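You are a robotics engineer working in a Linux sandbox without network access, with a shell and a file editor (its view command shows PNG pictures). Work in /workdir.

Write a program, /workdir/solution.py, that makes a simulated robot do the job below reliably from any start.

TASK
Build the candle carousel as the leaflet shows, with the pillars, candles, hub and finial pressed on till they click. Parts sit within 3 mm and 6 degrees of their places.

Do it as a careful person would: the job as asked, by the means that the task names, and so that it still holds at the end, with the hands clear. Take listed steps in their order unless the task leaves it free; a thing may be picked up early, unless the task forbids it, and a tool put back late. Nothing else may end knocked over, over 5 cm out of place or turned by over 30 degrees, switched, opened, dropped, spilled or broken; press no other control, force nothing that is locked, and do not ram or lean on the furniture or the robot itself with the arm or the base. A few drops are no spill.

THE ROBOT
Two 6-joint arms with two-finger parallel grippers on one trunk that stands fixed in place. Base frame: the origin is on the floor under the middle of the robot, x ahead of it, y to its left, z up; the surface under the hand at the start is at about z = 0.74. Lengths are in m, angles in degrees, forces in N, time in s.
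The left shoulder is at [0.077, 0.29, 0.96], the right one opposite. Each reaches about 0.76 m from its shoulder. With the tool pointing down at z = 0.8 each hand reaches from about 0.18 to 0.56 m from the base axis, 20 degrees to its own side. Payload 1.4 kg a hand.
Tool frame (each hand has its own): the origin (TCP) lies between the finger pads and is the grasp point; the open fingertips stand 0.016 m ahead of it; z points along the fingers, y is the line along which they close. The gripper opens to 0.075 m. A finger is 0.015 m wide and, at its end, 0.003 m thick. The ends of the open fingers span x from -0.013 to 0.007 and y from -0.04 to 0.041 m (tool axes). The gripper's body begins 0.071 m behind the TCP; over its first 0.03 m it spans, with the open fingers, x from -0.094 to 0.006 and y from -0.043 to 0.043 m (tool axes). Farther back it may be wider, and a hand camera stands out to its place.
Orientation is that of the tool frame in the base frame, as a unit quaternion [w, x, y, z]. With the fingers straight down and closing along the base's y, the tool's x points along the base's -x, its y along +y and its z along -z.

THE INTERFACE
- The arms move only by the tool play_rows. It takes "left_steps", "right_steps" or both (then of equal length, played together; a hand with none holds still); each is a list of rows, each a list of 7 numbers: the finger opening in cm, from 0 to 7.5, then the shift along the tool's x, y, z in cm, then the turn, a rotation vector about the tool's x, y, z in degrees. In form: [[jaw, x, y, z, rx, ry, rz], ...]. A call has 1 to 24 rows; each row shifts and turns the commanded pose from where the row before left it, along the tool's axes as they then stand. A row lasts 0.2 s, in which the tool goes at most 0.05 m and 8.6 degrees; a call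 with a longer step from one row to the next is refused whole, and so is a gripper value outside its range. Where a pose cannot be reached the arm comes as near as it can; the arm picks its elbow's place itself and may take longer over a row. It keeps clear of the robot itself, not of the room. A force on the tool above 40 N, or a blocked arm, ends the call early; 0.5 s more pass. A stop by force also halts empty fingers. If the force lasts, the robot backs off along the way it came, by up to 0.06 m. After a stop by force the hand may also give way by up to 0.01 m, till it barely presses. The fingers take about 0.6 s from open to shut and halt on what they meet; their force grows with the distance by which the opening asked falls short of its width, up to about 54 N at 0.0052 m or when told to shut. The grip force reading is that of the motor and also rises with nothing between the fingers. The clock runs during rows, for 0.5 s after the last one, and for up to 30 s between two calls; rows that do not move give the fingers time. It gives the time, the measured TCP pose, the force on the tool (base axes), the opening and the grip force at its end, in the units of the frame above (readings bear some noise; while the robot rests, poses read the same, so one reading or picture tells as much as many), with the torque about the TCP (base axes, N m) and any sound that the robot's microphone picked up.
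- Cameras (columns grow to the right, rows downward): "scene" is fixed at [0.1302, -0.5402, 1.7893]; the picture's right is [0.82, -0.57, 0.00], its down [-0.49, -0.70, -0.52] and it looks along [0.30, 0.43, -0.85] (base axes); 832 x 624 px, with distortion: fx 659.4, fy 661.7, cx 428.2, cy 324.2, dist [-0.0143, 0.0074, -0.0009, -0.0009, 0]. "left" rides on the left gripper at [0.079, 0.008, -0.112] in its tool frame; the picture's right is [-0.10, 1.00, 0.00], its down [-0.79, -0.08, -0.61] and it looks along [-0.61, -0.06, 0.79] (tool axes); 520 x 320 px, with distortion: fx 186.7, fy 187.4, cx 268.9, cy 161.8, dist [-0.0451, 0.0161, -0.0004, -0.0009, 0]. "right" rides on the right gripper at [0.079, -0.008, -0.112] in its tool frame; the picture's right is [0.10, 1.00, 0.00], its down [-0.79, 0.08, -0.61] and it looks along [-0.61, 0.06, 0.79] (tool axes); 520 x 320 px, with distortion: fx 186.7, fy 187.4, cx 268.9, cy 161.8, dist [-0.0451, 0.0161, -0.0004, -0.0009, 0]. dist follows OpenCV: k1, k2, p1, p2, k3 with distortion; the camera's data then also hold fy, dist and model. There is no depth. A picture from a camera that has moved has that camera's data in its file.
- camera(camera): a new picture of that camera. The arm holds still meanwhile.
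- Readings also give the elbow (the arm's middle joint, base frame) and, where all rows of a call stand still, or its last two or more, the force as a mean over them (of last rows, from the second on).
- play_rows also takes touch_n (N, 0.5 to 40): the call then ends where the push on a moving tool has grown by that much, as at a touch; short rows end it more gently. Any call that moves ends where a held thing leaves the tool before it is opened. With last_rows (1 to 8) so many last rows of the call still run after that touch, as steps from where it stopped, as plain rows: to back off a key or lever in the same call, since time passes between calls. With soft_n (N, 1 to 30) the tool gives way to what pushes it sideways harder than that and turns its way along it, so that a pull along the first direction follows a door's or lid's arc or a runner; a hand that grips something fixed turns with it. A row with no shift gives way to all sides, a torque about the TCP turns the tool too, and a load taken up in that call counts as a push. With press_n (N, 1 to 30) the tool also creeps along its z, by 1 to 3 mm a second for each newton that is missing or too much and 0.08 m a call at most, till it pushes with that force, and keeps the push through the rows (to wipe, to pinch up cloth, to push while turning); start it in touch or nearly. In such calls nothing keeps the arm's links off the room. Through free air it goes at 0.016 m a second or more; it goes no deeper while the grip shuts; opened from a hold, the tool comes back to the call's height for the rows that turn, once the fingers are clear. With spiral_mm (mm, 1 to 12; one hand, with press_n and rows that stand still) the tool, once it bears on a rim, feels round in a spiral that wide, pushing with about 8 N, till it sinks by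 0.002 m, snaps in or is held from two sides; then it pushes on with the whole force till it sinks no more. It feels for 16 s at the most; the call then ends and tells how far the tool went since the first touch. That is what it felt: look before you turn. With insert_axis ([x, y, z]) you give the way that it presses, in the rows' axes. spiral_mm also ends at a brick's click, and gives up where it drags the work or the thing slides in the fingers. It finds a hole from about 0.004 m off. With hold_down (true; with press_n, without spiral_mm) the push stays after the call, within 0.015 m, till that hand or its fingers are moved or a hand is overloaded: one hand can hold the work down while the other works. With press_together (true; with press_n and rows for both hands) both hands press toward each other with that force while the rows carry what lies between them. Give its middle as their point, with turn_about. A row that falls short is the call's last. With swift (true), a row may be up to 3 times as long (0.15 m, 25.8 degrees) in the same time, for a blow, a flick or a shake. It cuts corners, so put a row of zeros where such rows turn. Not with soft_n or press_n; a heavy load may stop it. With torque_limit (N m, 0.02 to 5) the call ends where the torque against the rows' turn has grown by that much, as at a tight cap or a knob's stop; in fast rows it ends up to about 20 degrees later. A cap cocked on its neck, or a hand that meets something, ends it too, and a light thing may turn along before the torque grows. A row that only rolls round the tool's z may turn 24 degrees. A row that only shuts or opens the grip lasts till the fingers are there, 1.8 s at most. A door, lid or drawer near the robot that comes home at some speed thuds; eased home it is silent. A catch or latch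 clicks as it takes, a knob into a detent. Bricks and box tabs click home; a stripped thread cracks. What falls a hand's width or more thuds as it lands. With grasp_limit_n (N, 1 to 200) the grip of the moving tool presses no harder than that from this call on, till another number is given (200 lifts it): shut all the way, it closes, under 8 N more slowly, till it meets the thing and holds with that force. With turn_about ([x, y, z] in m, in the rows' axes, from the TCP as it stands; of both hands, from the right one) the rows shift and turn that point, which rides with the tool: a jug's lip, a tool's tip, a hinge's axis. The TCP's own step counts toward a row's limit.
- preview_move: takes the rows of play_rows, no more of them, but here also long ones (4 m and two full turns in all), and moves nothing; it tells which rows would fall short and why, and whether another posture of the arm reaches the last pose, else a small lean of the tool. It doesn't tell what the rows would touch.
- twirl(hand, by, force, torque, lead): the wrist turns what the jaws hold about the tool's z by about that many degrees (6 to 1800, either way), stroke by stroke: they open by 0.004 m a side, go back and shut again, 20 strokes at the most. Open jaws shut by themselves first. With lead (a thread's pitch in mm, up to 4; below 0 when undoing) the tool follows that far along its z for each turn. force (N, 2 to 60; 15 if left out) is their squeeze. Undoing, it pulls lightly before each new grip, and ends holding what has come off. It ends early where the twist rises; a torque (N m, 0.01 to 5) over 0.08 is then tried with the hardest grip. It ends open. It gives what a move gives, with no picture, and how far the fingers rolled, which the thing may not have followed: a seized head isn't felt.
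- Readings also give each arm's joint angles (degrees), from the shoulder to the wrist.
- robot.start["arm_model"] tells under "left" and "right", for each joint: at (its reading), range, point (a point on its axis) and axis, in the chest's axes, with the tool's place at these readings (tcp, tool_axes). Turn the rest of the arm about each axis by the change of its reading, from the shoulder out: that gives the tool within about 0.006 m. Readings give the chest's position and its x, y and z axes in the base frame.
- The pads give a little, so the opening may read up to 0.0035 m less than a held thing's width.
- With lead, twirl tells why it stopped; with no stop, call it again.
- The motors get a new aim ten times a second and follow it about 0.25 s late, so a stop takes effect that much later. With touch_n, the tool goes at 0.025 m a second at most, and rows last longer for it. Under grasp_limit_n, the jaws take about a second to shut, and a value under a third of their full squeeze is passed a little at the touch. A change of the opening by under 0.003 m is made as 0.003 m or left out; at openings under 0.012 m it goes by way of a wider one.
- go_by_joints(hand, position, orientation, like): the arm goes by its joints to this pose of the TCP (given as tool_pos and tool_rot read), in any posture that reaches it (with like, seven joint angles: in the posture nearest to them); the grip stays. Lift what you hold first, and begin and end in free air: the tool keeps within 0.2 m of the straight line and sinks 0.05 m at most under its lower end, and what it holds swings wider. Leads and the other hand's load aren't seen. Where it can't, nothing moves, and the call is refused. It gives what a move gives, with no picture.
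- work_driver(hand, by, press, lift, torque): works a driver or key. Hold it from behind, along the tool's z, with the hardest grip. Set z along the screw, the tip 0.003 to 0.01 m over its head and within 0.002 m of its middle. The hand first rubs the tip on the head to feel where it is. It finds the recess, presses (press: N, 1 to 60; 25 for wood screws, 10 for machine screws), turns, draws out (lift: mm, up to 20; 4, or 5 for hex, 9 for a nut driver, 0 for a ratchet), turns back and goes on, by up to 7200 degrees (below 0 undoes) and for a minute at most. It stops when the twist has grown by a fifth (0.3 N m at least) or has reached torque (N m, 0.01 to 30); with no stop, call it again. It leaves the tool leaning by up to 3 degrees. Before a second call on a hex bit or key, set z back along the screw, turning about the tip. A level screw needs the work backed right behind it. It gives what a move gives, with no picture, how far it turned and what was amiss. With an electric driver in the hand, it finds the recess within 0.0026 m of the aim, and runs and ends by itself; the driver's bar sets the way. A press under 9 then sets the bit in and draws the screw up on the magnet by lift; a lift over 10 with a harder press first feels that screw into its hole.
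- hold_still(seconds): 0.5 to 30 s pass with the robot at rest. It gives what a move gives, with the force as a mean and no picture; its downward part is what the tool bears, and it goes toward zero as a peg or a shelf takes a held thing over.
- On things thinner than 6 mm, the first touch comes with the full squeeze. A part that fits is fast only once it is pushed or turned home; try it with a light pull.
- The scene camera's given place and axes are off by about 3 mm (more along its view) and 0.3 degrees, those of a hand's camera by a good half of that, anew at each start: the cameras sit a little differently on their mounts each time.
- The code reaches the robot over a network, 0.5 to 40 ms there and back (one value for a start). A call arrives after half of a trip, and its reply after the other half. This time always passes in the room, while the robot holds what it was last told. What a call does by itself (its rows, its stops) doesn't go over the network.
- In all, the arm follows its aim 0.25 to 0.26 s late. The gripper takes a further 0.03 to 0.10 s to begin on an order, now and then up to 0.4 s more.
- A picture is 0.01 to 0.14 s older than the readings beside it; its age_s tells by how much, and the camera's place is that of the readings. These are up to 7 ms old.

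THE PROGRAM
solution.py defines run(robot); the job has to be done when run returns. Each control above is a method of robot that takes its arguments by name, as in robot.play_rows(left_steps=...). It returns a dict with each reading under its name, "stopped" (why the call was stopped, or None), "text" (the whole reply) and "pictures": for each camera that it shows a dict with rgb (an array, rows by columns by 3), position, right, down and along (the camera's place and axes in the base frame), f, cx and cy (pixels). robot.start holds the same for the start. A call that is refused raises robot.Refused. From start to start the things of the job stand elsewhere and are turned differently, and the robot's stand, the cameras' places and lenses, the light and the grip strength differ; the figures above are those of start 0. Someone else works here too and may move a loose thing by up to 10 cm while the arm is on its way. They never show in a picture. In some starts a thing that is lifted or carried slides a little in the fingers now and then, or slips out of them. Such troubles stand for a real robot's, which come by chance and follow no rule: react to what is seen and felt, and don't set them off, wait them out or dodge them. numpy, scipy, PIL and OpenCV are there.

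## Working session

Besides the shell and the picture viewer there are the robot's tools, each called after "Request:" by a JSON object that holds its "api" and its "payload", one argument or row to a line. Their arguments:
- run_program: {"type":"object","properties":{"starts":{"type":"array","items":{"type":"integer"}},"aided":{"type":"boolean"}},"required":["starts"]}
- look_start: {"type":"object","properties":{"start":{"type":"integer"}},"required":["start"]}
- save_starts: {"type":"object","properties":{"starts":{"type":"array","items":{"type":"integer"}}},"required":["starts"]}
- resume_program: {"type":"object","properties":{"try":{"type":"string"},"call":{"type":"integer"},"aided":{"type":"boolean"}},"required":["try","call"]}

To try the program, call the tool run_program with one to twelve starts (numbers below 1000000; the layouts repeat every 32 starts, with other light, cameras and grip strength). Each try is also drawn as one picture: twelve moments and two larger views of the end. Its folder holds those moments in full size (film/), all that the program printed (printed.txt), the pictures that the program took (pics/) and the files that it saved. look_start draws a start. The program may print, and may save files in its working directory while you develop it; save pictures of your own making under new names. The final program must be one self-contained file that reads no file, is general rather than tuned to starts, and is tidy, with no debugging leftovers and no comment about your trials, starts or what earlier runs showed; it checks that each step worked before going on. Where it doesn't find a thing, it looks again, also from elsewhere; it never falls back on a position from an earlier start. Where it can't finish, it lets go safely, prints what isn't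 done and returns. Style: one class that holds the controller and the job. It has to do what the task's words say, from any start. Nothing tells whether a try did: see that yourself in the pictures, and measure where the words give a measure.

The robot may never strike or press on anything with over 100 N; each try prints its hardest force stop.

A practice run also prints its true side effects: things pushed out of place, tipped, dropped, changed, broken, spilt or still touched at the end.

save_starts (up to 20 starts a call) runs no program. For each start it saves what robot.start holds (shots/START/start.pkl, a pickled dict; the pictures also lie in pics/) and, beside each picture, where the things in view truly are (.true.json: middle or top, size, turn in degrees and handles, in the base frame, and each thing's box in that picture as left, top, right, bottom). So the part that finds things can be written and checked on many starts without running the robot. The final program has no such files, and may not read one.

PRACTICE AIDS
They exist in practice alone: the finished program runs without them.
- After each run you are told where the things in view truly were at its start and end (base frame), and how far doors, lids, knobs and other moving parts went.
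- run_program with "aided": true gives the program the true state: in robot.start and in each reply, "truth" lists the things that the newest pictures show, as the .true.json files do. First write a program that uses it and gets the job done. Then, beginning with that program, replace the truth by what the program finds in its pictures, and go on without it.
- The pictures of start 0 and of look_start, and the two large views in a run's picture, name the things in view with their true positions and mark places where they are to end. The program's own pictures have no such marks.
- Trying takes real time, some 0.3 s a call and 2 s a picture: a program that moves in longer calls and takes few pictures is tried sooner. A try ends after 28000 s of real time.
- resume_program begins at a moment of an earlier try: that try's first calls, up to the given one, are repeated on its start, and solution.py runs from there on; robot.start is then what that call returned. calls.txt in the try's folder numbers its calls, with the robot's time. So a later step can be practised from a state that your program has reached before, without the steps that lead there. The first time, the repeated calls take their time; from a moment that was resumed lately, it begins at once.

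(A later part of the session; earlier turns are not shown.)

```bash
cd /workdir && cat src/h_plan.py
```

```text
    # ------------------------------------------------------------ choosing grips and places

    def rate(self, arm, tools, jaw, solids, place=None, own=(), ease=0):
        """The cost of each tool pose (for a part at some place), come to from above or behind; infinite if impossible.

        Setbacks narrow the margins, and so does `ease`, for a pose that was rated before and has only changed a little.
        """
        ease += min(self.setbacks, 4) / 6
        least_slack, least_room = max(2 - 2 * ease, -0.5) * DEG, (0.5 - 1.5 * ease) * MM
        rise, fussiness = (HOVER, 0) if place is None else (self.rise(place), (place.depth > 0) + place.clicks)
        costs, flat = np.full(tools.shape[:-2], np.inf), tools.reshape(-1, 4, 4)
        lowest = (flat[:, 2, :3] @ HAND_BALLS[:, :3].T + flat[:, 2, 3:] - HAND_BALLS[:, 3]).min(1)
        chosen = np.flatnonzero((lowest > TABLE_Z) & (joints_for(arm, flat)[1] > -4 * DEG))
        if len(chosen):
            both = np.stack([flat[chosen], backed(flat[chosen]), raised(flat[chosen], rise)])
            slack = joints_for(arm, reading_for(arm, both))[1].min(0)
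            chosen, both, slack = chosen[slack > least_slack], both[:, slack > least_slack], slack[slack > least_slack]
        if len(chosen):
            q, balls = joints_for(arm, both)[0], hand_balls(jaw)
            centres, radii = body_balls(arm, q[0], balls)
            room, roofed = clearance(centres, radii, solids + list(own), 0.5), np.zeros(len(chosen))
            for postures in q[1:]:
                clear = room > least_room
                room[clear] = np.minimum(room[clear], clearance(*body_balls(arm, postures[clear], balls), solids, 0.5))
            for back in (10 * MM, 22 * MM):
                clear = room > least_room
                withdrawn = centres[clear] - back * both[0, clear, None, :3, 2]
                room[clear] = np.minimum(room[clear], clearance(withdrawn, radii, solids + list(own), 0.5))
            roofed[room > least_room] = clearance(centres[room > least_room] + 0.11 * Z, radii, solids) < 0
            wrist = np.abs(q[0, :, 4] - math.pi / 2) / (70 * DEG)
            cost = 2 * np.exp(-slack / (6 * DEG)) + 3 * np.exp(-room / (3 * MM)) + 2 * wrist ** 4 + 2 * roofed
            cost += fussiness * np.maximum(softness(arm, q[0]) / MM - 6, 0) / 3.5
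            for failure in self.failures:
                apart = (both[0] - failure)[:, :3]
                cost += 3 * ((np.linalg.norm(apart[..., 3], axis=1) < 15 * MM) & (np.linalg.norm(apart, axis=(1, 2)) < 0.35))
            costs.reshape(-1)[chosen] = np.where(room > least_room, cost, np.inf)
        return costs

    def rise(self, place):
        """From how far above a part comes down to a place."""
        return HOVER + place.depth + ROD_OVER_PEGS * (place in self.seats["yoke"])

    def station(self, part, place, penalty=0.0, turn=0.0, wanted=None, solids=None):
        """Rate the wanted grips (by arm) on a part at a place, with the rotor turned so far."""
        holds = np.array([grip.hold for grip in GRIPS[part.kind]])
        wanted = np.ones((len(self.arms), len(holds)), bool) if wanted is None else wanted
        wanted = wanted & [place.host is None or not grip.askew for grip in GRIPS[part.kind]]
        T, solids = self.turning(turn) @ place.T, solids or self.solids(part, turn)
        tools = (T @ spin(KEYED.get(part.kind, ALL_ROUND)))[:, None] @ holds
        costs = np.full((len(self.arms), *tools.shape[:2]), np.inf)
        for arm, cost, chosen in zip(self.arms, costs, wanted):
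            cost[:, chosen] = self.rate(arm, tools[:, chosen], JAWS[part.kind], solids, place, [(part.shape, T)])
        return Station(place, turn, penalty, costs.min(1), tools[costs.argmin(1), np.arange(len(holds))])

    def grip_cost(self, part, T, solids):
        """The cost of the best grip on a part in this pose among these solids."""
        return (self.station(part, Place(None, T), solids=solids).costs + grip_table(part.kind)[0]).min()

    def spot(self, part):
        """The place at which a part is now."""
        return Place(part.parent, part.local)

    def vacant(self, kind):
        return [seat for seat in self.seats.get(kind, []) if all(thing.seat is not seat for thing in self.things)]

    def goals(self, kind):
        """The seats that may be filled next, with penalties and the turns of the rotor that come first."""
        seats = self.vacant(kind)
        if not any(thing.kind == POKED.get(kind) for thing in self.rotor()):
            furthest = max(seat.T[0, 3] for seat in seats)
            return [(seat, 30 * (furthest - seat.T[0, 3]) * (kind not in POKED), 0.0) for seat in seats]
        goals = []
        for yaw in ALL_ROUND if kind != "finial" else ALL_ROUND[:4] - 15 * DEG:
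            turn, seat = min(((wrap(yaw - yaw_of(seat.at)), seat) for seat in seats), key=lambda pair: abs(pair[0]))
            pokes = math.ceil(abs(turn) / POKE - 0.01)
            goals.append((seat, 1.2 * pokes, turn * (pokes > 0)))
        return goals

    def stops(self, part, count):
        """Places, with penalties, where a part can be set down to be gripped anew."""
        sockets = [Place(holder, at, SOCKET_DEPTHS[part.kind]) for name, at in SOCKETS.get(part.kind, [])
                   for holder in self.things if holder.kind == name
                   if part.kind != "pillar" or (part.kind, round(at[0, 3], 2)) in self.homes]
        stops = [(place, REGRIP + 1) for place in sockets
                 if self.gaps(part, raised(place.T, place.depth + 5 * MM)).min() > 2 * MM]
        rng, edge = np.random.default_rng(0), self.table[0, 0]
        for x, y, yaw in rng.uniform((edge + 0.03, -0.45, -math.pi), (0.62, 0.55, math.pi), (12 * count, 3)):
            *angles, penalty = STANDS[part.kind][rng.integers(len(STANDS[part.kind]))]
            T = pose((x, y, 0), about(Z, yaw)) @ resting(part.kind, *angles)
            if (len(stops) < count and apply(T, part.shape.edge_points)[:, 0].min() > edge + 0.02
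                    and self.gaps(part, T).min() > 20 * MM):
                stops.append((Place(None, T), REGRIP + penalty))
        return stops

    def drops(self, load, count):
        """Places close above the table, with penalties, where a load can be let go however it sits in the hand."""
        balls, places = hand_balls(JAWS[load.kind]), []
        for x, y, *angles in self.rng.uniform((self.table[0, 0] + 0.1, -0.4, -2, -0.3), (0.58, 0.5, 2, 1.1), (count, 4)):
            tool = pose((x, y, 0), hand_axes(*angles))
            underside = apply(tool @ load.local, load.shape.edge_points)[:, 2].min()
            lowest = min(underside, (apply(tool, balls[:, :3])[:, 2] - balls[:, 3]).min() - 3 * MM)
            T = raised(tool @ load.local, TABLE_Z - lowest)
            if self.gaps(load, T).min() > 30 * MM:
                places.append((Place(None, T), 200 * (underside - lowest)))
        return places

    def cheapest(self, part, start, stations, remaining):
        """The best move of a part to one of the stations, given what remains to be done from each."""
        best, (extra, after) = Move(), grip_table(part.kind)
        for station, rest in zip(stations, remaining):
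            costs = start.costs + extra + station.costs[:, after] + rest
            a, k = np.unravel_index(costs.argmin(), costs.shape)
            best = min(best, Move(costs[a, k], part, self.arms[a], GRIPS[part.kind][k], inv(part.T) @ start.tools[a, k],
                                  station.place, station.turn))
        return best

    def plan(self, part, count):
        """The first move of the cheapest way to seat a part, by way of at most two of so many stops."""
        start, (extra, after) = self.station(part, self.spot(part)), grip_table(part.kind)
        if np.isinf(start.costs).all():
            return Move()
        wanted = np.array([np.isin(np.arange(len(after)), after if count else after[np.isfinite(costs)])
                           for costs in start.costs])
        goals = [self.station(part, *goal, wanted) for goal in self.goals(part.kind)]
        stops, onward = [self.station(part, *stop) for stop in self.stops(part, count)] if count else [], []
        seating = np.min([goal.costs[:, after] + goal.penalty for goal in goals], 0)
        for _ in range(2):
            onward = [(stop.costs + extra + seating).min() + stop.penalty for stop in stops]
            seating = np.min([seating] + [stop.costs[:, after] + cost for stop, cost in zip(stops, onward)], 0)
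        return self.cheapest(part, start, goals + stops, [goal.penalty for goal in goals] + onward)

    def choose(self, parts):
        """The next move for one of some like parts; stops are only thought of when the direct ways are poor."""
        move = Move()
        for count, enough in ((0, 2.5), (40, 6.5), (200, 20)):
            for part in parts:
                if move.cost > enough * (1 + (count == 40 and part is not parts[0])):
                    move = min(move, self.plan(part, count))
        return move

    def destination(self, arm, wish):
        """The place, and the tool's pose there, for the load as it is held: the one wished for, its like or a stop."""
        part, solids = arm.load, self.solids(arm.load)
        spins = spin(KEYED.get(part.kind, np.arange(72) * 5 * DEG)) @ inv(part.local)
        square = part.kind != "vane" or abs(part.local[1, 1]) > math.cos(10 * DEG)
        likes = self.vacant(part.kind) if wish in self.seats[part.kind] else [wish] * (wish is not None)
        for places in (lambda: [(like, 3 * (like is not wish)) for like in likes], lambda: self.stops(part, 40),
                       lambda: self.stops(part, 200), lambda: self.drops(part, 200)):
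            best = Move()
            for place, penalty in places():
                if square or place.host is None:
                    costs = self.rate(arm, place.T @ spins, JAWS[part.kind], solids, place, ease=1) + penalty
                    best = min(best, Move(costs.min(), hold=place.T @ spins[costs.argmin()], place=place))
            if best.cost < np.inf:
                return best.place, best.hold
        raise Trouble(f"there is no place for the {part.kind}")

    def clearing(self, last_chance):
        """A carry or drag that takes a part away from where the finished carousel would keep the hands from it."""
        base = self.first("base")
        fixtures = [(TRUNK, pose())] + [(thing.shape, thing.T) for thing in self.things if thing.kind not in SEATS]
        later = fixtures + [(OUTLINE, base.T)]
        for part in self.loose():
            if (part.kind in ("vane", "finial") and np.linalg.norm(part.T[:3, 3] - base.T[:3, 3]) < 0.3
                    and self.grip_cost(part, part.T, later) >= self.grip_cost(part, part.T, fixtures) + 2):
                stops = [self.station(part, *stop, solids=self.solids(part) + later) for stop in self.stops(part, 60)]
                move = self.cheapest(part, self.station(part, self.spot(part)), stops,
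                                     [stop.penalty + (stop.costs + grip_table(part.kind)[0]).min() for stop in stops])
                if not move.part and (last_chance or part.kind == "vane"):
                    move = self.plan_drag(part, later)
                if move.part:
                    return move
        return None

    def stroke(self, waypoints):
        """The cost, arm and tool pose with which a shut gripper's tip best follows these (point, solids) pairs."""
        options = []
        for arm in self.arms:
            costs, tools = 1 + TOUCHES[:, 2, 2], [pose(point - TOUCH_POINTS, TOUCHES) for point, _ in waypoints]
            for poses, (_, solids) in zip(tools, waypoints):
                able = np.isfinite(costs)
                costs[able] += self.rate(arm, poses[able], 0, solids) / len(waypoints)
            options.append(Move(costs.min(), arm=arm, hold=tools[0][costs.argmin()]))
        return min(options)

    def poke_point(self, thing, angle):
        """Where the fingertip is at this angle from a built-in tree or vane."""
        (radius, height, _, _), seat = POKES[thing.kind], thing.seat
        return apply(seat.host.T, polar(radius, math.atan2(seat.at[1, 3], seat.at[0, 3]) + angle, height))

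    def plan_poke(self, kind, turn):
        """The best way to turn the rotor so far by pushing one of its trees or vanes along."""
        lead, best = math.copysign(POKES[kind][2], turn), Move()
        for thing in self.rotor():
            if thing.kind == kind:
                best = min(best, replace(self.stroke([(self.poke_point(thing, angle - lead), self.solids(turn=angle))
                                                      for angle in np.linspace(0, turn + 0.3 * lead, 4)]), part=thing))
        return best

    def handles(self, part):
        """Points on top of a lying part at which a fingertip can press on it."""
        above = apply(part.T, HANDLES.get(part.kind, [part.shape.centre])) + 0.3 * Z
        return [point - cast([(part.shape, part.T)], point, -Z[None])[0][0] * Z for point in above]

    def plan_drag(self, part, bystanders, needed=True):
        """The best way to slide a part under a fingertip to where it can be gripped among the bystanders.

        Failing that it is brought nearer to an arm. Unless a drag is needed, the fingertip may just hold it still.
        """
        def remoteness(T):
            return min(abs(np.linalg.norm((apply(T, part.shape.centre) - arm.foot)[:2]) - 0.42) for arm in self.arms)

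        def overhang(T):
            points = apply(T, part.shape.edge_points)[:, :2]
            return max(0.02 - (points - self.table[0]).min(), 0.02 - (self.table[1] - points).min(), 0)

        solids, options, room = self.solids(part), [], min(self.gaps(part, part.T).min() - 1 * MM, 6 * MM)
        for length, angle in [(0, 0)] * (not needed) + [(length, a) for length in (0.03, 0.06, 0.1) for a in ALL_ROUND]:
            T, steps = pose(polar(length, angle)) @ part.T, np.linspace(0, length, 5)[1:]
            if (overhang(T) <= overhang(part.T)
                    and all(self.gaps(part, pose(polar(step, angle)) @ part.T).min() > room for step in steps)):
                cost = min(self.grip_cost(part, T, bystanders), 8) + 10 * length + 10 * remoteness(T) + 50 * overhang(T)
                cost += 30 * max(0.02 - self.gaps(part, T).min(), 0) + 6 * rolling(part, angle)
                if not needed or cost < 8 or remoteness(T) < remoteness(part.T) - 0.02:
                    options.append((cost, polar(length, angle)))
        best = Move()
        for cost, shift in sorted(options, key=lambda option: option[0]):
            for k, point in enumerate(self.handles(part) if cost < best.cost - 0.5 else ()):
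                move = self.stroke([(point + share * shift + 2 * MM * Z, solids) for share in (0, 0.5, 1)])
                best = min(best, replace(move, cost=move.cost + cost, part=part, handle=k,
                                         place=Place(None, pose(shift) @ part.T)))
        return best
```

```bash
cd /workdir && sed -n 1,250p src/i_job.py
```

```text
    # ------------------------------------------------------------ handling

    def engage(self, arm, jaw):
        """Get the other arm out of the way and choose this one's opening."""
        self.park(self.other(arm))
        arm.jaw = jaw

    def confirm(self, arm, part):
        """Look at a loose part from close by; it has to lie about where it was taken to."""
        expected, view = part.T, self.look(arm)
        self.review(view, part if part.kind in self.fallen else None)
        self.note("confirm", part.kind, "%.2f/%d" % agreement(view.cache["found"], part), part in self.things, gap(expected, part.T)[:3] / MM, gap(expected, part.T)[3:] / DEG)
        if part not in self.things or not alike(part.kind, expected, part.T):
            raise Trouble(f"the {part.kind} lies otherwise than expected")

    def lose(self, part):
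        """Forget where a part is, so that it is looked for anew, lying in any way."""
        self.assume(part, part.T, None, FIRM)
        self.things = [thing for thing in self.things if thing is not part]
        self.fallen.add(part.kind)
        part.seat = None

    def grasp(self, move):
        """Shut the jaws on a part, if it lies as the move expects: gently at first, and hard once it is off its support."""
        arm, part, grip, jaw = move.arm, move.part, move.grip, JAWS[move.part.kind]
        self.attempt = part.T @ move.hold
        self.engage(arm, jaw)
        self.travel(arm, backed(part.T @ move.hold))
        self.confirm(arm, part)
        if np.isinf(self.rate(arm, part.T @ move.hold, jaw, self.solids(part), ease=1)):
            raise Trouble(f"there is no room to grip the {part.kind}")
        self.glide(arm, part.T @ move.hold, 0.008)
        view = self.look(arm)
        self.note("near", "%.2f/%d" % agreement(view.cache["found"], part))
        self.settle(arm, part.T @ move.hold, 1 * MM, 1.2 * MM)
        if np.linalg.norm(gap(arm.hand.T, part.T @ move.hold)[:3]) > 4 * MM:
            self.note("kept", gap(arm.hand.T, part.T @ move.hold)[:3] / MM, arm.force)
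            self.glide(arm, backed(arm.hand.T))
            raise Trouble(f"something keeps the jaws from the {part.kind}")
        point, held = apply(move.hold @ inv(grip.hold), grip.point), inv(arm.hand.T) @ part.T
        if grip.becomes or grip.askew:
            self.set_jaw(arm, 0, grasp_limit_n=GENTLE)
            self.note("gentle", round(arm.opening / MM, 1))
            self.play(arm, [raised(arm.command, 8 * MM)], firm=True)
        self.set_jaw(arm, 0, grasp_limit_n=200)
        self.note("shut", round(arm.opening / MM, 1), round(grip.width / MM, 1), gap(part.T @ move.hold, arm.hand.T)[:3] / MM)
        if abs(arm.opening + PAD_GIVE - grip.width) > (5 * MM if grip.askew else 3.5 * MM):
            self.let_go(arm, jaw)
            if not part.seat:
                self.lose(part)
            raise Trouble(f"the jaws missed the {part.kind}")
        across = held[:3, 1] * np.sign(held[1, 1]) if part.kind == "vane" else unit(Y - held[:3, 2] * held[1, 2])
        R = (np.eye(3) if grip.askew and arm.opening > 10.3 * MM else swing(across, Y)) @ held[:3, :3]
        doubt = IN_HAND * (1 + grip.askew) + (part.kind == "yoke") * np.r_[0, 0, 0, 3 * DEG * np.abs(R[:, 2])]
        self.assume(part, arm.hand.T @ pose(apply(held, point) * (1, 0, 1) - R @ point, R), arm.hand, doubt, point)
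        arm.load = part

    def let_go(self, arm, jaw):
        arm.load = None
        self.set_jaw(arm, jaw)
        self.glide(arm, backed(arm.hand.T))

    def check_load(self, arm, view):
        """Find what the hand holds anew if a picture shows that it has slid. Tells whether it has stayed put."""
        part, before = arm.load, arm.load.local
        self.check_built(self.align(view))
        self.note("load", "%.2f/%d" % agreement(view.cache["found"], part))
        if not shows(view, part, 0.5):
            slides = self.rng.normal(size=(4000, 6)) * SLIDE * self.rng.uniform(0.2, 1, (4000, 1))
            hits, best = math.prod(agreement(view.cache["found"], part)), None
            self.things.remove(part)
            canvas = make_canvas(view, self.things + self.robot_parts, self.table)
            self.probe.kind, self.probe.shape = part.kind, part.shape
            sightings = [self.sight(canvas, part.T @ spin(turn * DEG), arm.hand, 0)
                         for turn in ((0, -8, 8, -16, 16) if part.kind == "yoke" else (0,))]
            sightings.append(self.best_sighting(canvas, arm.hand.T @ nudged(pose(), slides) @ before, arm.hand, 0))
            self.things.append(part)
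            self.note("SLID?", "%.0f" % hits, *["%.2f/%.0f" % (one.share, one.hits) for one in sightings])
            for sighting in sightings:
                if sighting.share > 0.55 and sighting.hits > 1.2 * hits + 4:
                    hits, best = sighting.hits, nearest_turn(sighting.T, part.T, SYMMETRY.get(part.kind))
            if best is not None:
                self.assume(part, best, arm.hand, IN_HAND, apply(inv(best), arm.hand.T[:3, 3]))
                self.align(view)
                self.note("SLID", gap(before, part.local)[:3] / MM, gap(before, part.local)[3:] / DEG)
        change = gap(before, part.local)
        return np.linalg.norm(change[:3]) < 4 * MM and np.linalg.norm(change[3:]) < 5 * DEG

    def carrying(self, arm, T, near):
        """The tool's pose, close to `near`, that gives the load pose T or one that is as good."""
        return nearest_turn(T, near @ arm.load.local, KEYED.get(arm.load.kind)) @ inv(arm.load.local)

    def bear(self, arm, tool, force):
        """The command that presses the load down with this force while the tool is at that pose."""
        return straining(arm, tool, apply(tool, arm.load.local[:3, 3]), force)

    def descend(self, arm, tool, depth):
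        """Lower the load in small steps to so far past the pose of its first touch. Returns how deep it got.

        Above the mouth the steps centre the load; below it they bear down a notch harder whenever it sticks.
        """
        tip, notch = apply(arm.load.local, TIPS.get(arm.load.kind, np.zeros(3))), 3.5 * MM / softness(arm, arm.joints)
        lag, centring, sinking, force, height = gap(arm.hand.anchor, arm.command)[:3], np.zeros(3), 0.0, 0.0, np.inf
        trace = []
        for count in range(28):
            miss = apply(arm.hand.T, tip) - apply(tool, tip)
            sank, height, aside = height - miss[2], miss[2], miss * (1, 1, 0)
            stuck, astray = sank < 0.6 * MM, aside - within(aside, 1.2 * MM)
            trace.append("%.1f,%.1f,%.1f/%.1f" % (*(miss / MM), force))
            if height < -depth or stuck and (force > 2.7 or height < min(2 * MM - depth, -SUNK)):
                break
            if height > 3.5 * MM and count > 13:
                self.note("way", *trace)
                raise Trouble(f"something is in the way of the {arm.load.kind}")
            step = 3.5 * MM if 3 * MM - depth < height < -4 * MM or height > 9 * MM else 2 * MM
            if height > 2.5 * MM:
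                waiting = np.linalg.norm(aside) > 1.2 * MM and height < 6 * MM and count < 10
                centring = within(centring - 0.7 * aside, 10 * MM)
                sinking = min(sinking + (stuck and not waiting) * 1.5 * MM, 9 * MM)
                step = 0 if waiting else step - min(np.linalg.norm(aside) / 2, 1 * MM)
            else:
                centring = within(centring - 0.6 * astray, 10 * MM)
                force = force + notch if stuck else force / 2 if sank > 1.2 * MM else force
            goal = pose(lag + centring - sinking * Z) @ self.bear(arm, raised(tool, height - step), force)
            if not self.play(arm, line(arm.command, goal, 0.008)):
                raise Trouble(f"the {arm.name} arm falls short")
        self.note("down", len(trace), *[t for t in trace if float(t.split(",")[2].split("/")[0]) < 3.5])
        return -height

    def enter(self, arm, mouth, near, depth, dabs):
        """Bring the load to the pose at which it first touches, and dab about there till it sinks in."""
        expected, host = mouth.T, mouth.host
        for count, aim in enumerate(SEARCH[:dabs]):
            self.glide(arm, self.carrying(arm, raised(mouth.T, 13 * MM), near), 0.006)
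            if count % 3 == 1:
                self.review(self.look())
            view = self.picture(arm)
            if count and host in self.rotor() and arm.load.kind in POKES:
                self.find_spin(view, self.first("turntable"), math.pi / len(SYMMETRY[host.kind]), 5)
            self.check_load(arm, view)
            if not self.stays(mouth, expected, 12 * MM):
                raise Trouble(f"the place for the {arm.load.kind} has moved")
            tool = pose(aim) @ self.carrying(arm, mouth.T, near)
            if self.descend(arm, tool, depth) > SUNK:
                return
            self.pull(arm, raised(tool, 16 * MM))
            self.jostle(host)
            self.loosen(arm.load, IN_HAND / 2)
        raise Trouble(f"the {arm.load.kind} would not go in")

    def stays(self, place, T, tolerance):
        """Whether a place is still about there."""
        return (place.host is None or place.host in self.things) and np.linalg.norm(gap(place.T, T)[:3]) < tolerance

    def pull(self, arm, tool):
        """Raise the load to this pose of the tool against friction."""
        for force in (0.7, 1.5, 3):
            self.play(arm, line(arm.command, self.bear(arm, tool, -force), 0.015))
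            if arm.hand.T[2, 3] > tool[2, 3] - 1.5 * MM:
                break

    def jostle(self, thing):
        """Allow for what a touch does to the thing and to those that bear it."""
        while thing is not None:
            self.loosen(thing, PLAY.get(thing.kind, FIRM) if thing.play is None else thing.play)
            thing = thing.parent

    def push_home(self, arm, place, near, forces):
        """Press the load straight down onto its seat with these forces. Tells whether it has clicked."""
        offset = arm.load.T[:3, 3] - place.T[:3, 3]
        point = place.T[:3, 3] + within(offset * (1, 1, 0), 1 * MM) + offset * Z
        upright = self.carrying(arm, pose(point, place.T[:3, :3]), near)
        self.note("home", offset / MM, gap(upright, arm.hand.T)[3:] / DEG, "soft %.1f" % (softness(arm, arm.joints) / MM))
        clicked = self.press(arm, upright, point, forces)
        self.jostle(place.host)
        return clicked and place.clicks

    def press(self, arm, tool, point, forces):
        """Bear down at a point with one force after the other, till a click is heard. Tells whether it is."""
        snaps = self.snaps
        for force in np.minimum(forces, min(28, MOST_LEAD / softness(arm, arm.joints))):
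            up, down = (np.linspace(1, force, min(most, round(force / step) + 2))[1:] for most, step in ((14, 1.5), (9, 2.5)))
            self.play(arm, list(straining(arm, tool, point, np.r_[up, force, force, down[-2::-1], 0.5])), firm=True)
            self.note("push", round(force, 1), gap(tool, arm.hand.T)[:3] / MM, self.snaps - snaps)
            if self.snaps > snaps:
                return True
        return False

    def pin(self, part, place):
        """Take a part to stand on the axis of its place; its height stays to be measured."""
        seen = inv(place.T) @ part.T
        play = PLAY.get(part.kind, FIRM) if part.play is None else part.play
        self.assume(part, raised(nearest_turn(place.T, part.T, KEYED.get(part.kind)), seen[2, 3]), place.host,
                    np.maximum(play, spread(0, 0, 1.5, 2)), TIPS.get(part.kind, np.zeros(3)))

    def release(self, arm, place, clicked):
        """Let go of the load, and count it as built in if it has clicked or is seen to stand in a seat."""
        part, seating = arm.load, place in self.seats[arm.load.kind]
        if place.host is None:
            self.suppose(part, nearest_turn(place.T, part.T, KEYED.get(part.kind)))
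        else:
            self.pin(part, place)
        if place in self.seats["yoke"]:
            self.first("turntable").play = GUIDED
            self.pin(self.first("turntable"), self.seats["turntable"][0])
        self.let_go(arm, arm.opening + JAW_PLAY)
        view = self.picture(arm)
        if place in self.seats["turntable"] + self.seats["hub"]:
            self.find_spin(view, part, math.pi / len(SYMMETRY[part.kind]))
        if place.host is not None and place.height(part) > PROUD:
            self.note("high", round(place.height(part) / MM, 1))
            self.pick(view, part, pose(np.outer(np.linspace(-place.height(part), 0, 5), Z)) @ part.anchor)
        self.align(view)
        self.note("RELEASED", part.kind, "%.2f/%d" % agreement(view.cache["found"], part), (inv(place.T) @ part.T)[:3, 3] / MM, "tilt %.1f" % (tilt_of(inv(place.T) @ part.T) / DEG))
        highest = place.depth - 3 * MM if self.pressings.get(part, 0) < 2 else 3 * MM
        part.seat = place if seating and (clicked or shows(view, part, 0.3) and place.height(part) < highest) else None
        if seating:
            self.served.add(place)
        if part.seat and part not in self.pressings:
            sure = clicked and place.height(part) < 1.6 * MM
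            self.pressings[part], self.setbacks, self.failures = (0.1 if part.kind == "pillar" else 1.5) * sure, 0, []
        if not part.seat and not shows(view, part, 0.3):
            self.lose(part)
        self.review(view)

    def deliver(self, arm, wish=None):
        """Put the load at the place wished for, or else wherever it can be gripped anew."""
        for _ in range(4):
            place, near = self.destination(arm, wish)
            self.attempt = near
            mouths = [Place(place.host, raised(place.at, place.depth))]
            if place in self.seats["yoke"]:
                rod = self.first("turntable")
                mouths.insert(0, Place(rod, inv(rod.T) @ pose(apply(rod.T, ROD_TOP), place.T[:3, :3])))
            expected = mouths[0].T
            self.travel(arm, self.carrying(arm, raised(expected, 25 * MM), near))
            self.loosen(arm.load, IN_HAND)
            steady = self.check_load(arm, self.picture(arm))
            self.review(self.look())
            if steady and self.stays(mouths[0], expected, 8 * MM):
                break
        clicked = False
        if place.host is None:
            self.glide(arm, self.carrying(arm, raised(place.T, 4 * MM), near), 0.006)
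            self.play(arm, line(arm.command, self.bear(arm, self.carrying(arm, place.T, near), 1), 0.003))
        else:
            for mouth in mouths:
                self.enter(arm, mouth, near, place.depth - 2.7 * MM, 12 if place in self.seats[arm.load.kind] else 6)
            clicked = self.push_home(arm, place, near, place.forces)
        self.release(arm, place, clicked)
```

```bash
cd /workdir && sed -n 250,480p src/i_job.py
```

```text
        self.release(arm, place, clicked)

    def draw_out(self, arm, holder):
        """Rock the load up out of its hole, and see that it has not wedged there and taken the holder along."""
        part, start, beat = arm.load, arm.hand.T, np.arange(1, 25)
        upright = pose(part.T[:3, 3], swing(part.T[:3, 2], Z) @ part.T[:3, :3])
        for rock in (1.2 * DEG, 2.5 * DEG, 4 * DEG):
            rocking = rock * np.c_[np.cos(beat), np.sin(beat)] * np.minimum(np.minimum(beat, 24 - beat) / 3, 1)[:, None]
            tools = nudged(upright, np.c_[np.outer(beat * 0.8 * MM, Z), rocking, 0 * beat]) @ inv(part.local)
            self.play(arm, [self.bear(arm, tool, -1) for tool in tools])
            self.jostle(holder)
            view = self.look(arm)
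            share, count = agreement(view.cache["found"], *self.riders(holder))
            self.note("DRAWN", holder.kind, "%.2f/%d" % (share, count), gap(start, arm.hand.T)[:3] / MM, gap(tools[-1], arm.hand.T)[3:] / DEG)
            if share > 0.3 or count < 25:
                return
            self.glide(arm, start, 0.005)
        self.suppose(part, part.T, holder)
        self.let_go(arm, JAWS[part.kind])
        raise Trouble(f"the {part.kind} sticks in the {holder.kind}")

    def carry(self, move):
        """Take a part to the place that a move names."""
        self.note("MOVE", move.part.kind, move.arm.name, "cost %.1f" % move.cost, "from", move.part.T[:3, 3] / MM, "to", move.place.host.kind if move.place.host else "table", move.place.T[:3, 3] / MM, "grip", move.grip.point / MM, move.grip.hold[:3, 2].round(2), "askew" * bool(move.grip.becomes))
        arm, holder = move.arm, move.part.parent
        self.pressings.pop(move.part, None)
        self.grasp(move)
        arm.wish = move.place
        if holder is None:
            self.glide(arm, raised(arm.hand.T, HOVER), 0.008)
            self.check_load(arm, self.picture(arm))
        else:
            self.draw_out(arm, holder)
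            self.glide(arm, raised(arm.hand.T, HOVER - 10 * MM), 0.008)
        self.deliver(arm, move.place)

    def turn_rotor(self, kind, turn):
        """Push one of the rotor's trees or vanes along with a fingertip."""
        move, rotor = self.plan_poke(kind, turn), self.first("turntable")
        self.note("POKE", kind, round(turn / DEG), "cost %.1f" % move.cost)
        if move.arm is None:
            raise Trouble("the rotor cannot be turned")
        arm, (lead, touch) = move.arm, np.copysign(POKES[kind][2:], turn)
        offset, self.attempt = move.hold[:3, 3] - self.poke_point(move.part, -lead), move.hold
        self.engage(arm, 0)
        self.travel(arm, raised(move.hold, HOVER))
        self.look(arm)
        angles = np.r_[np.linspace(-lead, turn - touch, math.ceil(abs(turn + lead) / (5 * DEG))), turn - 0.8 * lead]
        tools = pose(offset + [self.poke_point(move.part, angle) for angle in angles], move.hold[:3, :3])
        self.glide(arm, tools[0], 0.008)
        self.settle(arm, tools[0], 2 * MM, 2 * MM)
        self.play(arm, list(reading_for(arm, tools)))
        self.glide(arm, raised(arm.hand.T, HOVER))
        rotor.anchor = rotor.anchor @ spin(turn)
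        view = self.picture(arm)
        self.find_spin(view, rotor, 21 * DEG)
        self.align(view)

    def drag(self, move):
        """Slide a part to a better place, or just hold it still, under a fingertip."""
        arm, part, self.attempt = move.arm, move.part, move.hold
        self.note("DRAG", part.kind, arm.name, "cost %.1f" % move.cost, part.T[:3, 3] / MM, (move.place.T - part.T)[:3, 3] / MM, move.handle, move.hold[:3, 2].round(2))
        shift, handle = move.place.T[:3, 3] - part.T[:3, 3], self.handles(part)[move.handle]
        self.engage(arm, 0)
        self.travel(arm, raised(move.hold, HOVER))
        self.review(self.look(arm))
        drift, before = self.handles(part)[move.handle] - handle, part.T
        start = raised(pose(drift) @ move.hold, -2 * MM)
        if (part not in self.things or np.linalg.norm(drift) > 35 * MM
                or np.isinf(self.rate(arm, raised(start, 2 * MM), 0, self.solids(part), ease=1))):
            raise Trouble(f"the {part.kind} lies otherwise than expected")
        self.glide(arm, raised(start, 8 * MM), 0.008)
        self.settle(arm, raised(start, 8 * MM), 2 * MM, 4 * MM)
        tools = [start] * 4 + line(start, pose(shift) @ start, 0.008) + [pose(shift) @ start] * 5
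        forces = np.minimum(np.minimum(np.arange(len(tools)) + 1, np.arange(len(tools))[::-1]), 3.5)
        self.play(arm, line(arm.command, straining(arm, start, apply(start, FINGERTIP), 0), 0.008)
                  + [straining(arm, tool, apply(tool, FINGERTIP), force) for tool, force in zip(tools, forces)])
        self.note("dragged", gap(pose(shift) @ start, arm.hand.T)[:3] / MM, drift / MM)
        self.play(arm, line(arm.command, reading_for(arm, raised(arm.hand.T, HOVER)), 0.006))
        self.suppose(part, pose(shift) @ before)
        self.restless.add(part)
        self.review(self.look(arm))
        self.note("DRAGGED", part in self.things, gap(pose(shift) @ before, part.T)[:3] / MM, gap(before, part.T)[3:] / DEG)
        if shift.any() and alike(part.kind, before, part.T):
            raise Trouble(f"the {part.kind} did not slide")

    # ------------------------------------------------------------ the job

    def built(self):
        return [thing for thing in self.things if thing.seat]

    def unclicked(self):
        """How many more of the built-in parts have to be heard to click."""
        return sum(part.seat.clicks for part in self.built()) - self.snaps + self.pops

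    def amiss(self):
        """The built-in part that is likeliest not to be home, if one is heard or seen not to be."""
        if self.unclicked() > 0:
            parts = [part for part in self.built() if part.seat.clicks]
        else:
            parts = [part for part in self.built()
                     if not part.seat.clicks and part.seat.height(part) > PROUD and self.pressings.get(part, 0) < 2]
        return min(parts, key=lambda part: self.pressings.get(part, 0)) if parts and self.patience else None

    def press_again(self, part):
        """Press once more on a built-in part."""
        self.note("REPRESS", part.kind, part.T[:3, 3] / MM, self.snaps, self.pops, self.unclicked(), round(part.seat.height(part) / MM, 1))
        self.pressings[part], self.patience = self.pressings.get(part, 0) + 1, self.patience - 1
        if part.kind == "pillar" and self.first("yoke").seat:
            return self.press_through_yoke(part)
        seat, start = part.seat, self.station(part, replace(part.seat, at=part.local))
        move = self.cheapest(part, start, [start], [0])
        if move.arm:
            self.grasp(move)
            self.push_home(move.arm, seat, move.arm.hand.T, seat.forces[1:] if seat.clicks else [seat.force + 2])
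            self.release(move.arm, seat, seat.clicks)

    def press_through_yoke(self, pillar):
        """Press a pillar home with a fingertip on the yoke's arm above it."""
        base = self.first("base")
        point = apply(base.T, pillar.seat.at[:3, 3] * (0.92, 0.92, 0) + YOKE_TOP * Z)
        turns = sorted(wrap(ALL_ROUND), key=abs) if len(self.vacant("vane")) < 6 else [0]
        move = next((replace(move, turn=turn) for turn in turns
                     if (move := self.stroke([(point + 2 * MM * Z, self.solids(turn=turn))])).cost < np.inf), None)
        if move is None:
            raise Trouble("no finger gets at the yoke")
        if move.turn:
            self.pressings[pillar] -= 0.7
            return self.turn_rotor("vane", np.clip(move.turn, -POKE, POKE))
        self.attempt = move.hold
        self.engage(move.arm, 0)
        self.travel(move.arm, backed(move.hold))
        self.look(move.arm)
        move.hold[:3, 3] += apply(base.T, pillar.seat.at[:3, 3] * (0.92, 0.92, 0) + YOKE_TOP * Z) - point
        self.glide(move.arm, raised(move.hold, 3 * MM), 0.008)
        self.settle(move.arm, raised(move.hold, 2 * MM), 1.5 * MM, 2 * MM)
        self.press(move.arm, raised(move.arm.hand.T, -3 * MM), point, pillar.seat.force + np.array([2, 7]))
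        self.glide(move.arm, backed(raised(move.hold, 6 * MM)), 0.008)
        self.jostle(self.first("yoke"))

    def advance(self, kind):
        """Do the next thing toward seating a part of this kind."""
        parts = [thing for thing in self.loose() if thing.kind == kind]
        if self.first("base") not in self.things:
            return self.search("base", 10)
        if not parts:
            return self.search(kind, 10)
        move = kind in ("turntable", "pillar", "yoke") and self.clearing(kind == "yoke") or self.choose(parts)
        if move.part is None:
            part = parts[self.rng.integers(len(parts))]
            move = self.plan_drag(part, self.solids(part))
        if move.part is None:
            self.lose(part)
            self.search(kind, 1)
            raise Trouble(f"the hands cannot get at the {kind}")
        if move.grip is None:
            self.drag(move)
        elif move.turn:
            self.turn_rotor(POKED[kind], np.clip(move.turn, -POKE, POKE))
        else:
            self.carry(move)

    def inspect(self):
        """Look the carousel over from both sides."""
        middle = apply(self.first("base").T, 0.14 * Z)
        for part in self.built():
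            self.loosen(part, spread(0, 0, 0.7, 0))
        for arm in self.arms:
            self.engage(arm, WIDE)
            self.travel(arm, self.vantage(arm, middle, 0.3, 0.88, unit((middle - arm.foot) * (1, 1, 0))))
            self.review(self.look(arm))
        self.note("INSPECT", *["%s %.1f" % (part.kind[:3], part.seat.height(part) / MM) for part in self.built()])

    def empty_hands(self):
        """Set down whatever a setback has left in a hand."""
        for arm in self.arms:
            if arm.load and arm.opening < EMPTY:
                self.lose(arm.load)
                arm.load = None
            elif arm.load and arm.load.seat:
                self.release(arm, arm.load.seat, True)
            elif arm.load:
                wish, arm.wish = arm.wish, None
                self.glide(arm, raised(arm.hand.T, HOVER), 0.008, firm=True)
                self.check_load(arm, self.picture(arm))
                self.deliver(arm, wish)

    def next_kind(self):
        return next((kind for kind in SEATS if self.vacant(kind)), None)

    def build(self):
        """Take one step after the other, each after a new look, till a last look finds all in place."""
        self.survey()
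        self.setbacks, inspected = 0, False
        for _ in range(200):
            self.note("STEP", self.next_kind())
            try:
                self.empty_hands()
                calming = min([Move()] + [self.plan_drag(vane, self.solids(vane), False) for vane in self.creeping()])
                part, kind = self.amiss(), self.next_kind()
                if calming.part:
                    self.drag(calming)
                elif part or kind:
                    inspected = False
                    self.press_again(part) if part else self.advance(kind)
                elif inspected:
                    return
                else:
                    inspected = True
                    self.inspect()
            except Trouble as trouble:
                self.note("TROUBLE", trouble)
                self.setbacks += 1
                self.failures.append(self.attempt)
                print("Setback:", trouble)
            if self.setbacks > 10:
                return

    def run(self):
        for step in (self.build, self.empty_hands, self.empty_hands, *(functools.partial(self.park, arm) for arm in self.arms)):
            try:
                step()
            except Trouble as trouble:
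                print("Setback:", trouble)
        left = [f"{len(self.vacant(kind))} x {kind} not built in" for kind in SEATS if self.vacant(kind)]
        left += [f"{self.unclicked()} not heard to click"] * (self.unclicked() > 0)
        print("Not done: " + ", ".join(left) if left else "All parts are built in.")
```

```bash
cd /workdir && cat src/g_find.py
```

```text
    # ------------------------------------------------------------ finding things

    def note(self, *a): pass

    def measure_table(self, view):
        """Widen the table's known bounds to where the picture shows its top."""
        grid = np.stack(np.meshgrid(np.arange(0.1, 1.1, 0.005), np.arange(-0.8, 0.95, 0.005), TABLE_Z, indexing="ij"), -1)[:, :, 0]
        pixels = project(view, grid)
        green = (sample(SHARES[colour_codes(view), TABLE], pixels) > 0.95) & in_picture(view, pixels)
        inner = grid[green & (green.sum(0) > 20) & (green.sum(1) > 20)[:, None]][:, :2]
        self.table = np.array([np.vstack([self.table[:1], inner]).min(0), np.vstack([self.table[1:], inner]).max(0)])

    def perches(self, kind):
        """Whether things of this kind may lie on top of others."""
        return kind in PERCHING or kind in self.fallen

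    def suppose(self, thing, T, holder=None):
        """Take a loose thing to be about there: in a holder, on the bare table, or perched on something."""
        if holder is not None:
            return self.assume(thing, T, holder, spread(0.5, 2, 0.3, 5), TIPS.get(thing.kind, np.zeros(3)))
        if self.perches(thing.kind) and self.gaps(thing, T).min() < 6 * MM:
            return self.assume(thing, T, None, spread(6, 8, 5))
        self.assume(thing, T, None, spread(6, 0, 0, 8) if thing.kind in FLAT and tilt_of(T) < DEG else spread(6, 1.5, 0.5, 8))

    def gaps(self, thing, T):
        """How far points of a thing in this pose are from the other things."""
        points = apply(T, surface(thing.kind)[0])
        return np.min([np.ones(len(points))] + [
            distance(other.shape, apply(inv(other.T), points)) for other in self.things if other is not thing
            and np.linalg.norm(other.T[:3, 3] - T[:3, 3]) < 2 * (other.shape.radius + thing.shape.radius)], 0)

    def topples(self, thing, T):
        """Whether nothing would keep a thing in this pose."""
        points = apply(T, surface(thing.kind)[0])
        borne = points[(points[:, 2] < TABLE_Z + 8 * MM) | (self.gaps(thing, T) < 8 * MM)] - apply(T, thing.shape.centre)
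        return not len(borne) or (borne @ about(Z, ALL_ROUND)[:, 0].T).max(0).min() < -10 * MM

    def sight(self, canvas, T, holder, size):
        """Fit the probe to the picture from this pose on, and tell how well a patch of that size bears it out."""
        probe = self.probe
        self.suppose(probe, T, holder)
        share, count = agreement(self.fit([canvas.view], [probe], [probe], (4, 3, 2, 1.5))[0])
        (gain,), (seen,), (area,), hits = *colour_fit(canvas, probe.kind, probe.T[None]), share * count
        self.tried.append((probe.kind, share, count, gain / area, gain/max(seen,size,1), area, holder is not None, probe.T))
        middle = apply(probe.T, probe.shape.centre)[:2]
        if (middle < self.table[0] - 20 * MM).any() or middle[1] > self.table[1, 1] + 20 * MM:
            return Sighting()
        if count < 12 or gain < (0.05 * seen if holder else max(0.25 * seen, 0.2 * area)):
            return Sighting()
        share += 0.6 * max(gain / max(area, size) - 0.45, 0)
        if holder is None:
            share *= (1 - 2 * (self.gaps(probe, probe.T) < -2.5 * MM).mean()) * (1 - 0.3 * self.topples(probe, probe.T))
        return Sighting(max(share, 0) ** 2 * gain, share, probe.T, holder, size, hits)

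    def best_sighting(self, canvas, poses, holder, size):
        """The best that can be made of some guessed poses."""
        kind, best, tried = self.probe.kind, Sighting(), []
        gains, seen, areas = colour_fit(canvas, kind, np.array(poses))
        for k in np.argsort(-gains):
            if best.share > 1.05 and kind not in self.fallen or len(tried) >= 10 or gains[k] < max((0.05 if holder else 0.2) * areas[k], 0.7 * gains.max()):
                break
            if not any(alike(kind, poses[k], other) for other in tried):
                best = max(best, self.sight(canvas, poses[k], holder, size))
                tried += [poses[k], self.probe.T]
        turns = TURNS.get(kind, ()) if best.share > 0.3 else ()
        return max([best] + [self.sight(canvas, best.T @ spin(turn * DEG), holder, size) for turn in turns])

    def sightings(self, canvas, kind):
        """Things of one kind that a picture shows, in holders and lying about, as long as more turn up."""
        self.probe.kind, self.probe.shape, fresh = kind, SHAPES[kind], True
        sockets = [([holder.T @ at], holder, 0) for name, at in SOCKETS.get(kind, []) for holder in self.things
                   if holder.kind == name]
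        sockets += [([seat.T], seat.host, 0) for seat in self.vacant(kind) if seat in self.served]
        rests = RESTS[kind] + FALLS.get(kind, []) * (kind in self.fallen)
        while fresh:
            fresh, patches = False, ((guesses(canvas, kind, rests, self.perches(kind), blob, self.rng), None, len(blob))
                                     for blob in blobs(canvas, kind))
            for batches in (sockets, patches):
                least = 0.7 if kind in PERCHING else 0.6
                for sighting in sorted((self.best_sighting(canvas, *batch) for batch in batches), key=lambda s: -s.share):
                    if sighting.share > least and self.sight(canvas, sighting.T, sighting.holder, sighting.size).share > least:
                        fresh = batches is patches
                        paint(canvas, [self.probe])
                        yield sighting

    def check_built(self, view):
        """Notice when a picture shows that the rotor has spun or that a built-in part has left its seat."""
        built = [thing for thing in self.built() if thing.parent is thing.seat.host]
        if not built or not shows(view, self.first("base"), 0.4):
            return
        share, count = agreement(view.cache["found"], *(thing for thing in built if thing.kind in POKES))
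        if count > 15 and share < 0.35:
            self.jostle(self.first("turntable"))
            self.find_spin(view, self.first("turntable"), math.pi, 0.3 * count + 5)
            self.align(view)
        for thing in built:
            share, count = agreement(view.cache["found"], thing)
            if count > 25 and share < 0.2 and len(self.riders(thing)) == 1:
                others = [other for other in self.things if other is not thing] + self.robot_parts
                (gain,), _, (area,) = colour_fit(make_canvas(view, others, self.table), thing.kind, thing.T[None])
                self.note("GONE?", thing.kind, "%.2f/%d %.2f" % (share, count, gain / area), thing.T[:3, 3] / MM)
                if gain < -0.3 * area:
                    self.lose(thing)

    def resettle(self, view, thing, sighting):
        """Take a thing, with what is built onto it, to be where it has been sighted."""
        if not alike(thing.kind, sighting.T, thing.T):
            self.restless.add(thing)
        self.suppose(thing, nearest_turn(sighting.T, thing.T, SYMMETRY.get(thing.kind)), sighting.holder)
        self.homes.add((thing.kind, round(thing.anchor[0, 3], 2)))
        self.learn(*self.fit([view], [thing], [thing], (2, 1.5))[1])
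        for part in self.built() if thing.kind == "base" else ():
            self.pin(part, part.seat)

    def review(self, view, suspect=None):
        """Search a picture for what is missing, and for loose things that are suspect or do not show where they should."""
        self.measure_table(view)
        self.check_built(view)
        if self.first("leaflet") in self.things:
            beneath = inv(self.first("leaflet").T)
            self.things = [thing for thing in self.things if thing.kind == "leaflet" or thing not in self.loose()
                           or apply(beneath, thing.T[:3, 3])[0] < 0.02 or abs(apply(beneath, thing.T[:3, 3])[1]) > 0.23]
        shares = {o.thing: agreement([o]) for o in view.cache.get("found", ())}
        doubted = {thing: share for thing, (share, count) in shares.items()
                   if thing in self.loose() and count >= 12 and (share < 0.6 or thing is suspect)}
        if not doubted and len(self.things) == len(self.kit):
            return
        self.things = [thing for thing in self.things if thing not in doubted]
        canvas = make_canvas(view, self.things + self.robot_parts, self.table)
        for kind in KIT:
            unsure = []
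            for thing in (thing for thing in doubted if thing.kind == kind):
                (gain,), (seen,), (area,) = colour_fit(canvas, kind, thing.T[None])
                self.note("DOUBT", kind, "%.2f/%d" % shares[thing], "%.2f %.2f" % (gain / area, seen / area), thing.T[:3, 3] / MM)
                if seen < 0.3 * area and gain > -0.15 * area:
                    self.things.append(thing)
                    paint(canvas, [thing])
                elif gain > -0.15 * area:
                    unsure.append(thing)
            missing = [thing for thing in self.kit if thing.kind == kind and thing not in self.things + unsure]
            sightings = self.sightings(canvas, kind)
            while missing + unsure and (sighting := next(sightings, None)):
                middle = apply(sighting.T, SHAPES[kind].centre)
                near = [one for one in unsure if np.linalg.norm(apply(one.T, one.shape.centre) - middle) < 30 * MM]
                for thing in (near or missing or sorted(unsure, key=doubted.get) * bool(sighting.share > 0.9))[:1]:
                    self.note("SIGHT", kind, "%.2f" % sighting.share, "was %.2f" % doubted[thing] if thing in doubted else "new", sighting.T[:3, 3] / MM, bool(sighting.holder), gap(thing.T, sighting.T)[:3] / MM if thing in doubted else "")
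                    if thing in missing or sighting.share > doubted[thing] + 0.3 or not alike(kind, sighting.T, thing.T):
                        self.resettle(view, thing, sighting)
                    thing.seat = next((seat for seat in self.vacant(kind) if seat.host is sighting.holder
                                       and np.linalg.norm(gap(seat.T, thing.T)[:3]) < seat.depth - 3 * MM), None)
                    self.things.append(thing)
                    (missing if thing in missing else unsure).remove(thing)
            self.things += unsure
            paint(canvas, unsure)

    def creeping(self):
        """Bring the estimate up to date with the fixed camera. Returns the vanes that keep moving by themselves."""
        self.review(self.look())
        if any(thing.kind == "vane" for thing in self.restless):
            self.restless.clear()
            self.read(self.robot.hold_still(seconds=6))
            self.review(self.look())
        vanes, self.restless = [part for part in self.loose() if part.kind == "vane" and part in self.restless], set()
        return vanes

    def loose(self):
        """The known things that are neither built in nor held."""
        return [thing for thing in self.things if thing.seat is None and all(thing is not arm.load for arm in self.arms)]

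    def vantage(self, arm, point, distance, floor=0.0, along=Z):
        """A clear pose, with the hand above some height, from which the arm's camera sees a point, best along a line."""
        count, camera = 1500, arm.camera.local
        tools = pose(np.zeros(3), hand_axes(self.rng.uniform(-math.pi, math.pi, count), self.rng.uniform(-0.4, 1.1, count)))
        aims = tools[:, :3, :3] @ camera[:3, :3] @ unit(np.array([0, -0.35, 1]))
        lengths = distance * self.rng.uniform(0.8, 1.5, count)
        tools[:, :3, 3] = point - lengths[:, None] * aims - tools[:, :3, :3] @ camera[:3, 3]
        q, slack = joints_for(arm, tools)
        costs = 5 * lengths - 2 * np.abs(aims @ along) + 0.5 * np.abs(q - arm.joints) @ LEVERS
        balls, solids = hand_balls(max(arm.jaw, arm.opening)), self.solids()
        screens = [(thing.shape, thing.T) for thing in self.things + self.robot_parts
                   if thing.parent is not arm.hand]
        for k in np.argsort(costs):
            if (slack[k] > 8 * DEG and apply(tools[k], balls[:, :3])[:, 2].min() > floor
                    and self.room(arm, q[k:k + 1], balls, solids)[0] > 25 * MM
                    and cast(screens, point - lengths[k] * aims[k], aims[k:k + 1])[0][0] > 0.8 * lengths[k]):
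                return tools[k]
        raise Trouble(f"the {arm.name} camera cannot see there")

    def survey(self):
        """Find the kit with the fixed camera, then with the hands' cameras, which also sets the arms right."""
        self.review(self.picture())
        for arm in self.arms:
            self.park(arm)
        self.review(self.look())
        for arm in self.arms:
            for x, y in SURVEY:
                self.travel(arm, self.vantage(arm, np.array([self.table[0, 0] + x, -SIDE[arm.name] * y, TABLE_Z]), 0.36, 0.97))
                self.review(self.look(arm))
            self.park(arm)
        for kind in KIT:
            if kind in ("leaflet", "base") or kind in SEATS:
                self.search(kind, 6 if kind != "base" else 20)

    def search(self, kind, views):
        """Look for the missing things of a kind near where they were last, and from elsewhere."""
        for count in range(views):
            missing = [thing for thing in self.kit if thing.kind == kind and thing not in self.things]
            if not missing:
                return
            point = np.r_[self.rng.uniform(self.table[0] + 0.05, np.minimum(self.table[1], 0.8) - 0.08), TABLE_Z]
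            if missing[0].T[2, 3] > 0 and count % 3 != 2 and count < 9:
                point[:2] = missing[0].T[:2, 3] + self.rng.normal(0, 0.015 * count, 2)
            arm = self.arms[int(point[1] < self.rng.uniform(-0.1, 0.15))]
            self.note("SEARCH", kind, point / MM, arm.name)
            try:
                self.engage(arm, WIDE)
                self.travel(arm, self.vantage(arm, point, 0.25, 0.86 if kind in PERCHING else 0.97))
                self.review(self.look(arm))
            except Trouble:
                self.review(self.look())
        self.setbacks += views // 5
```

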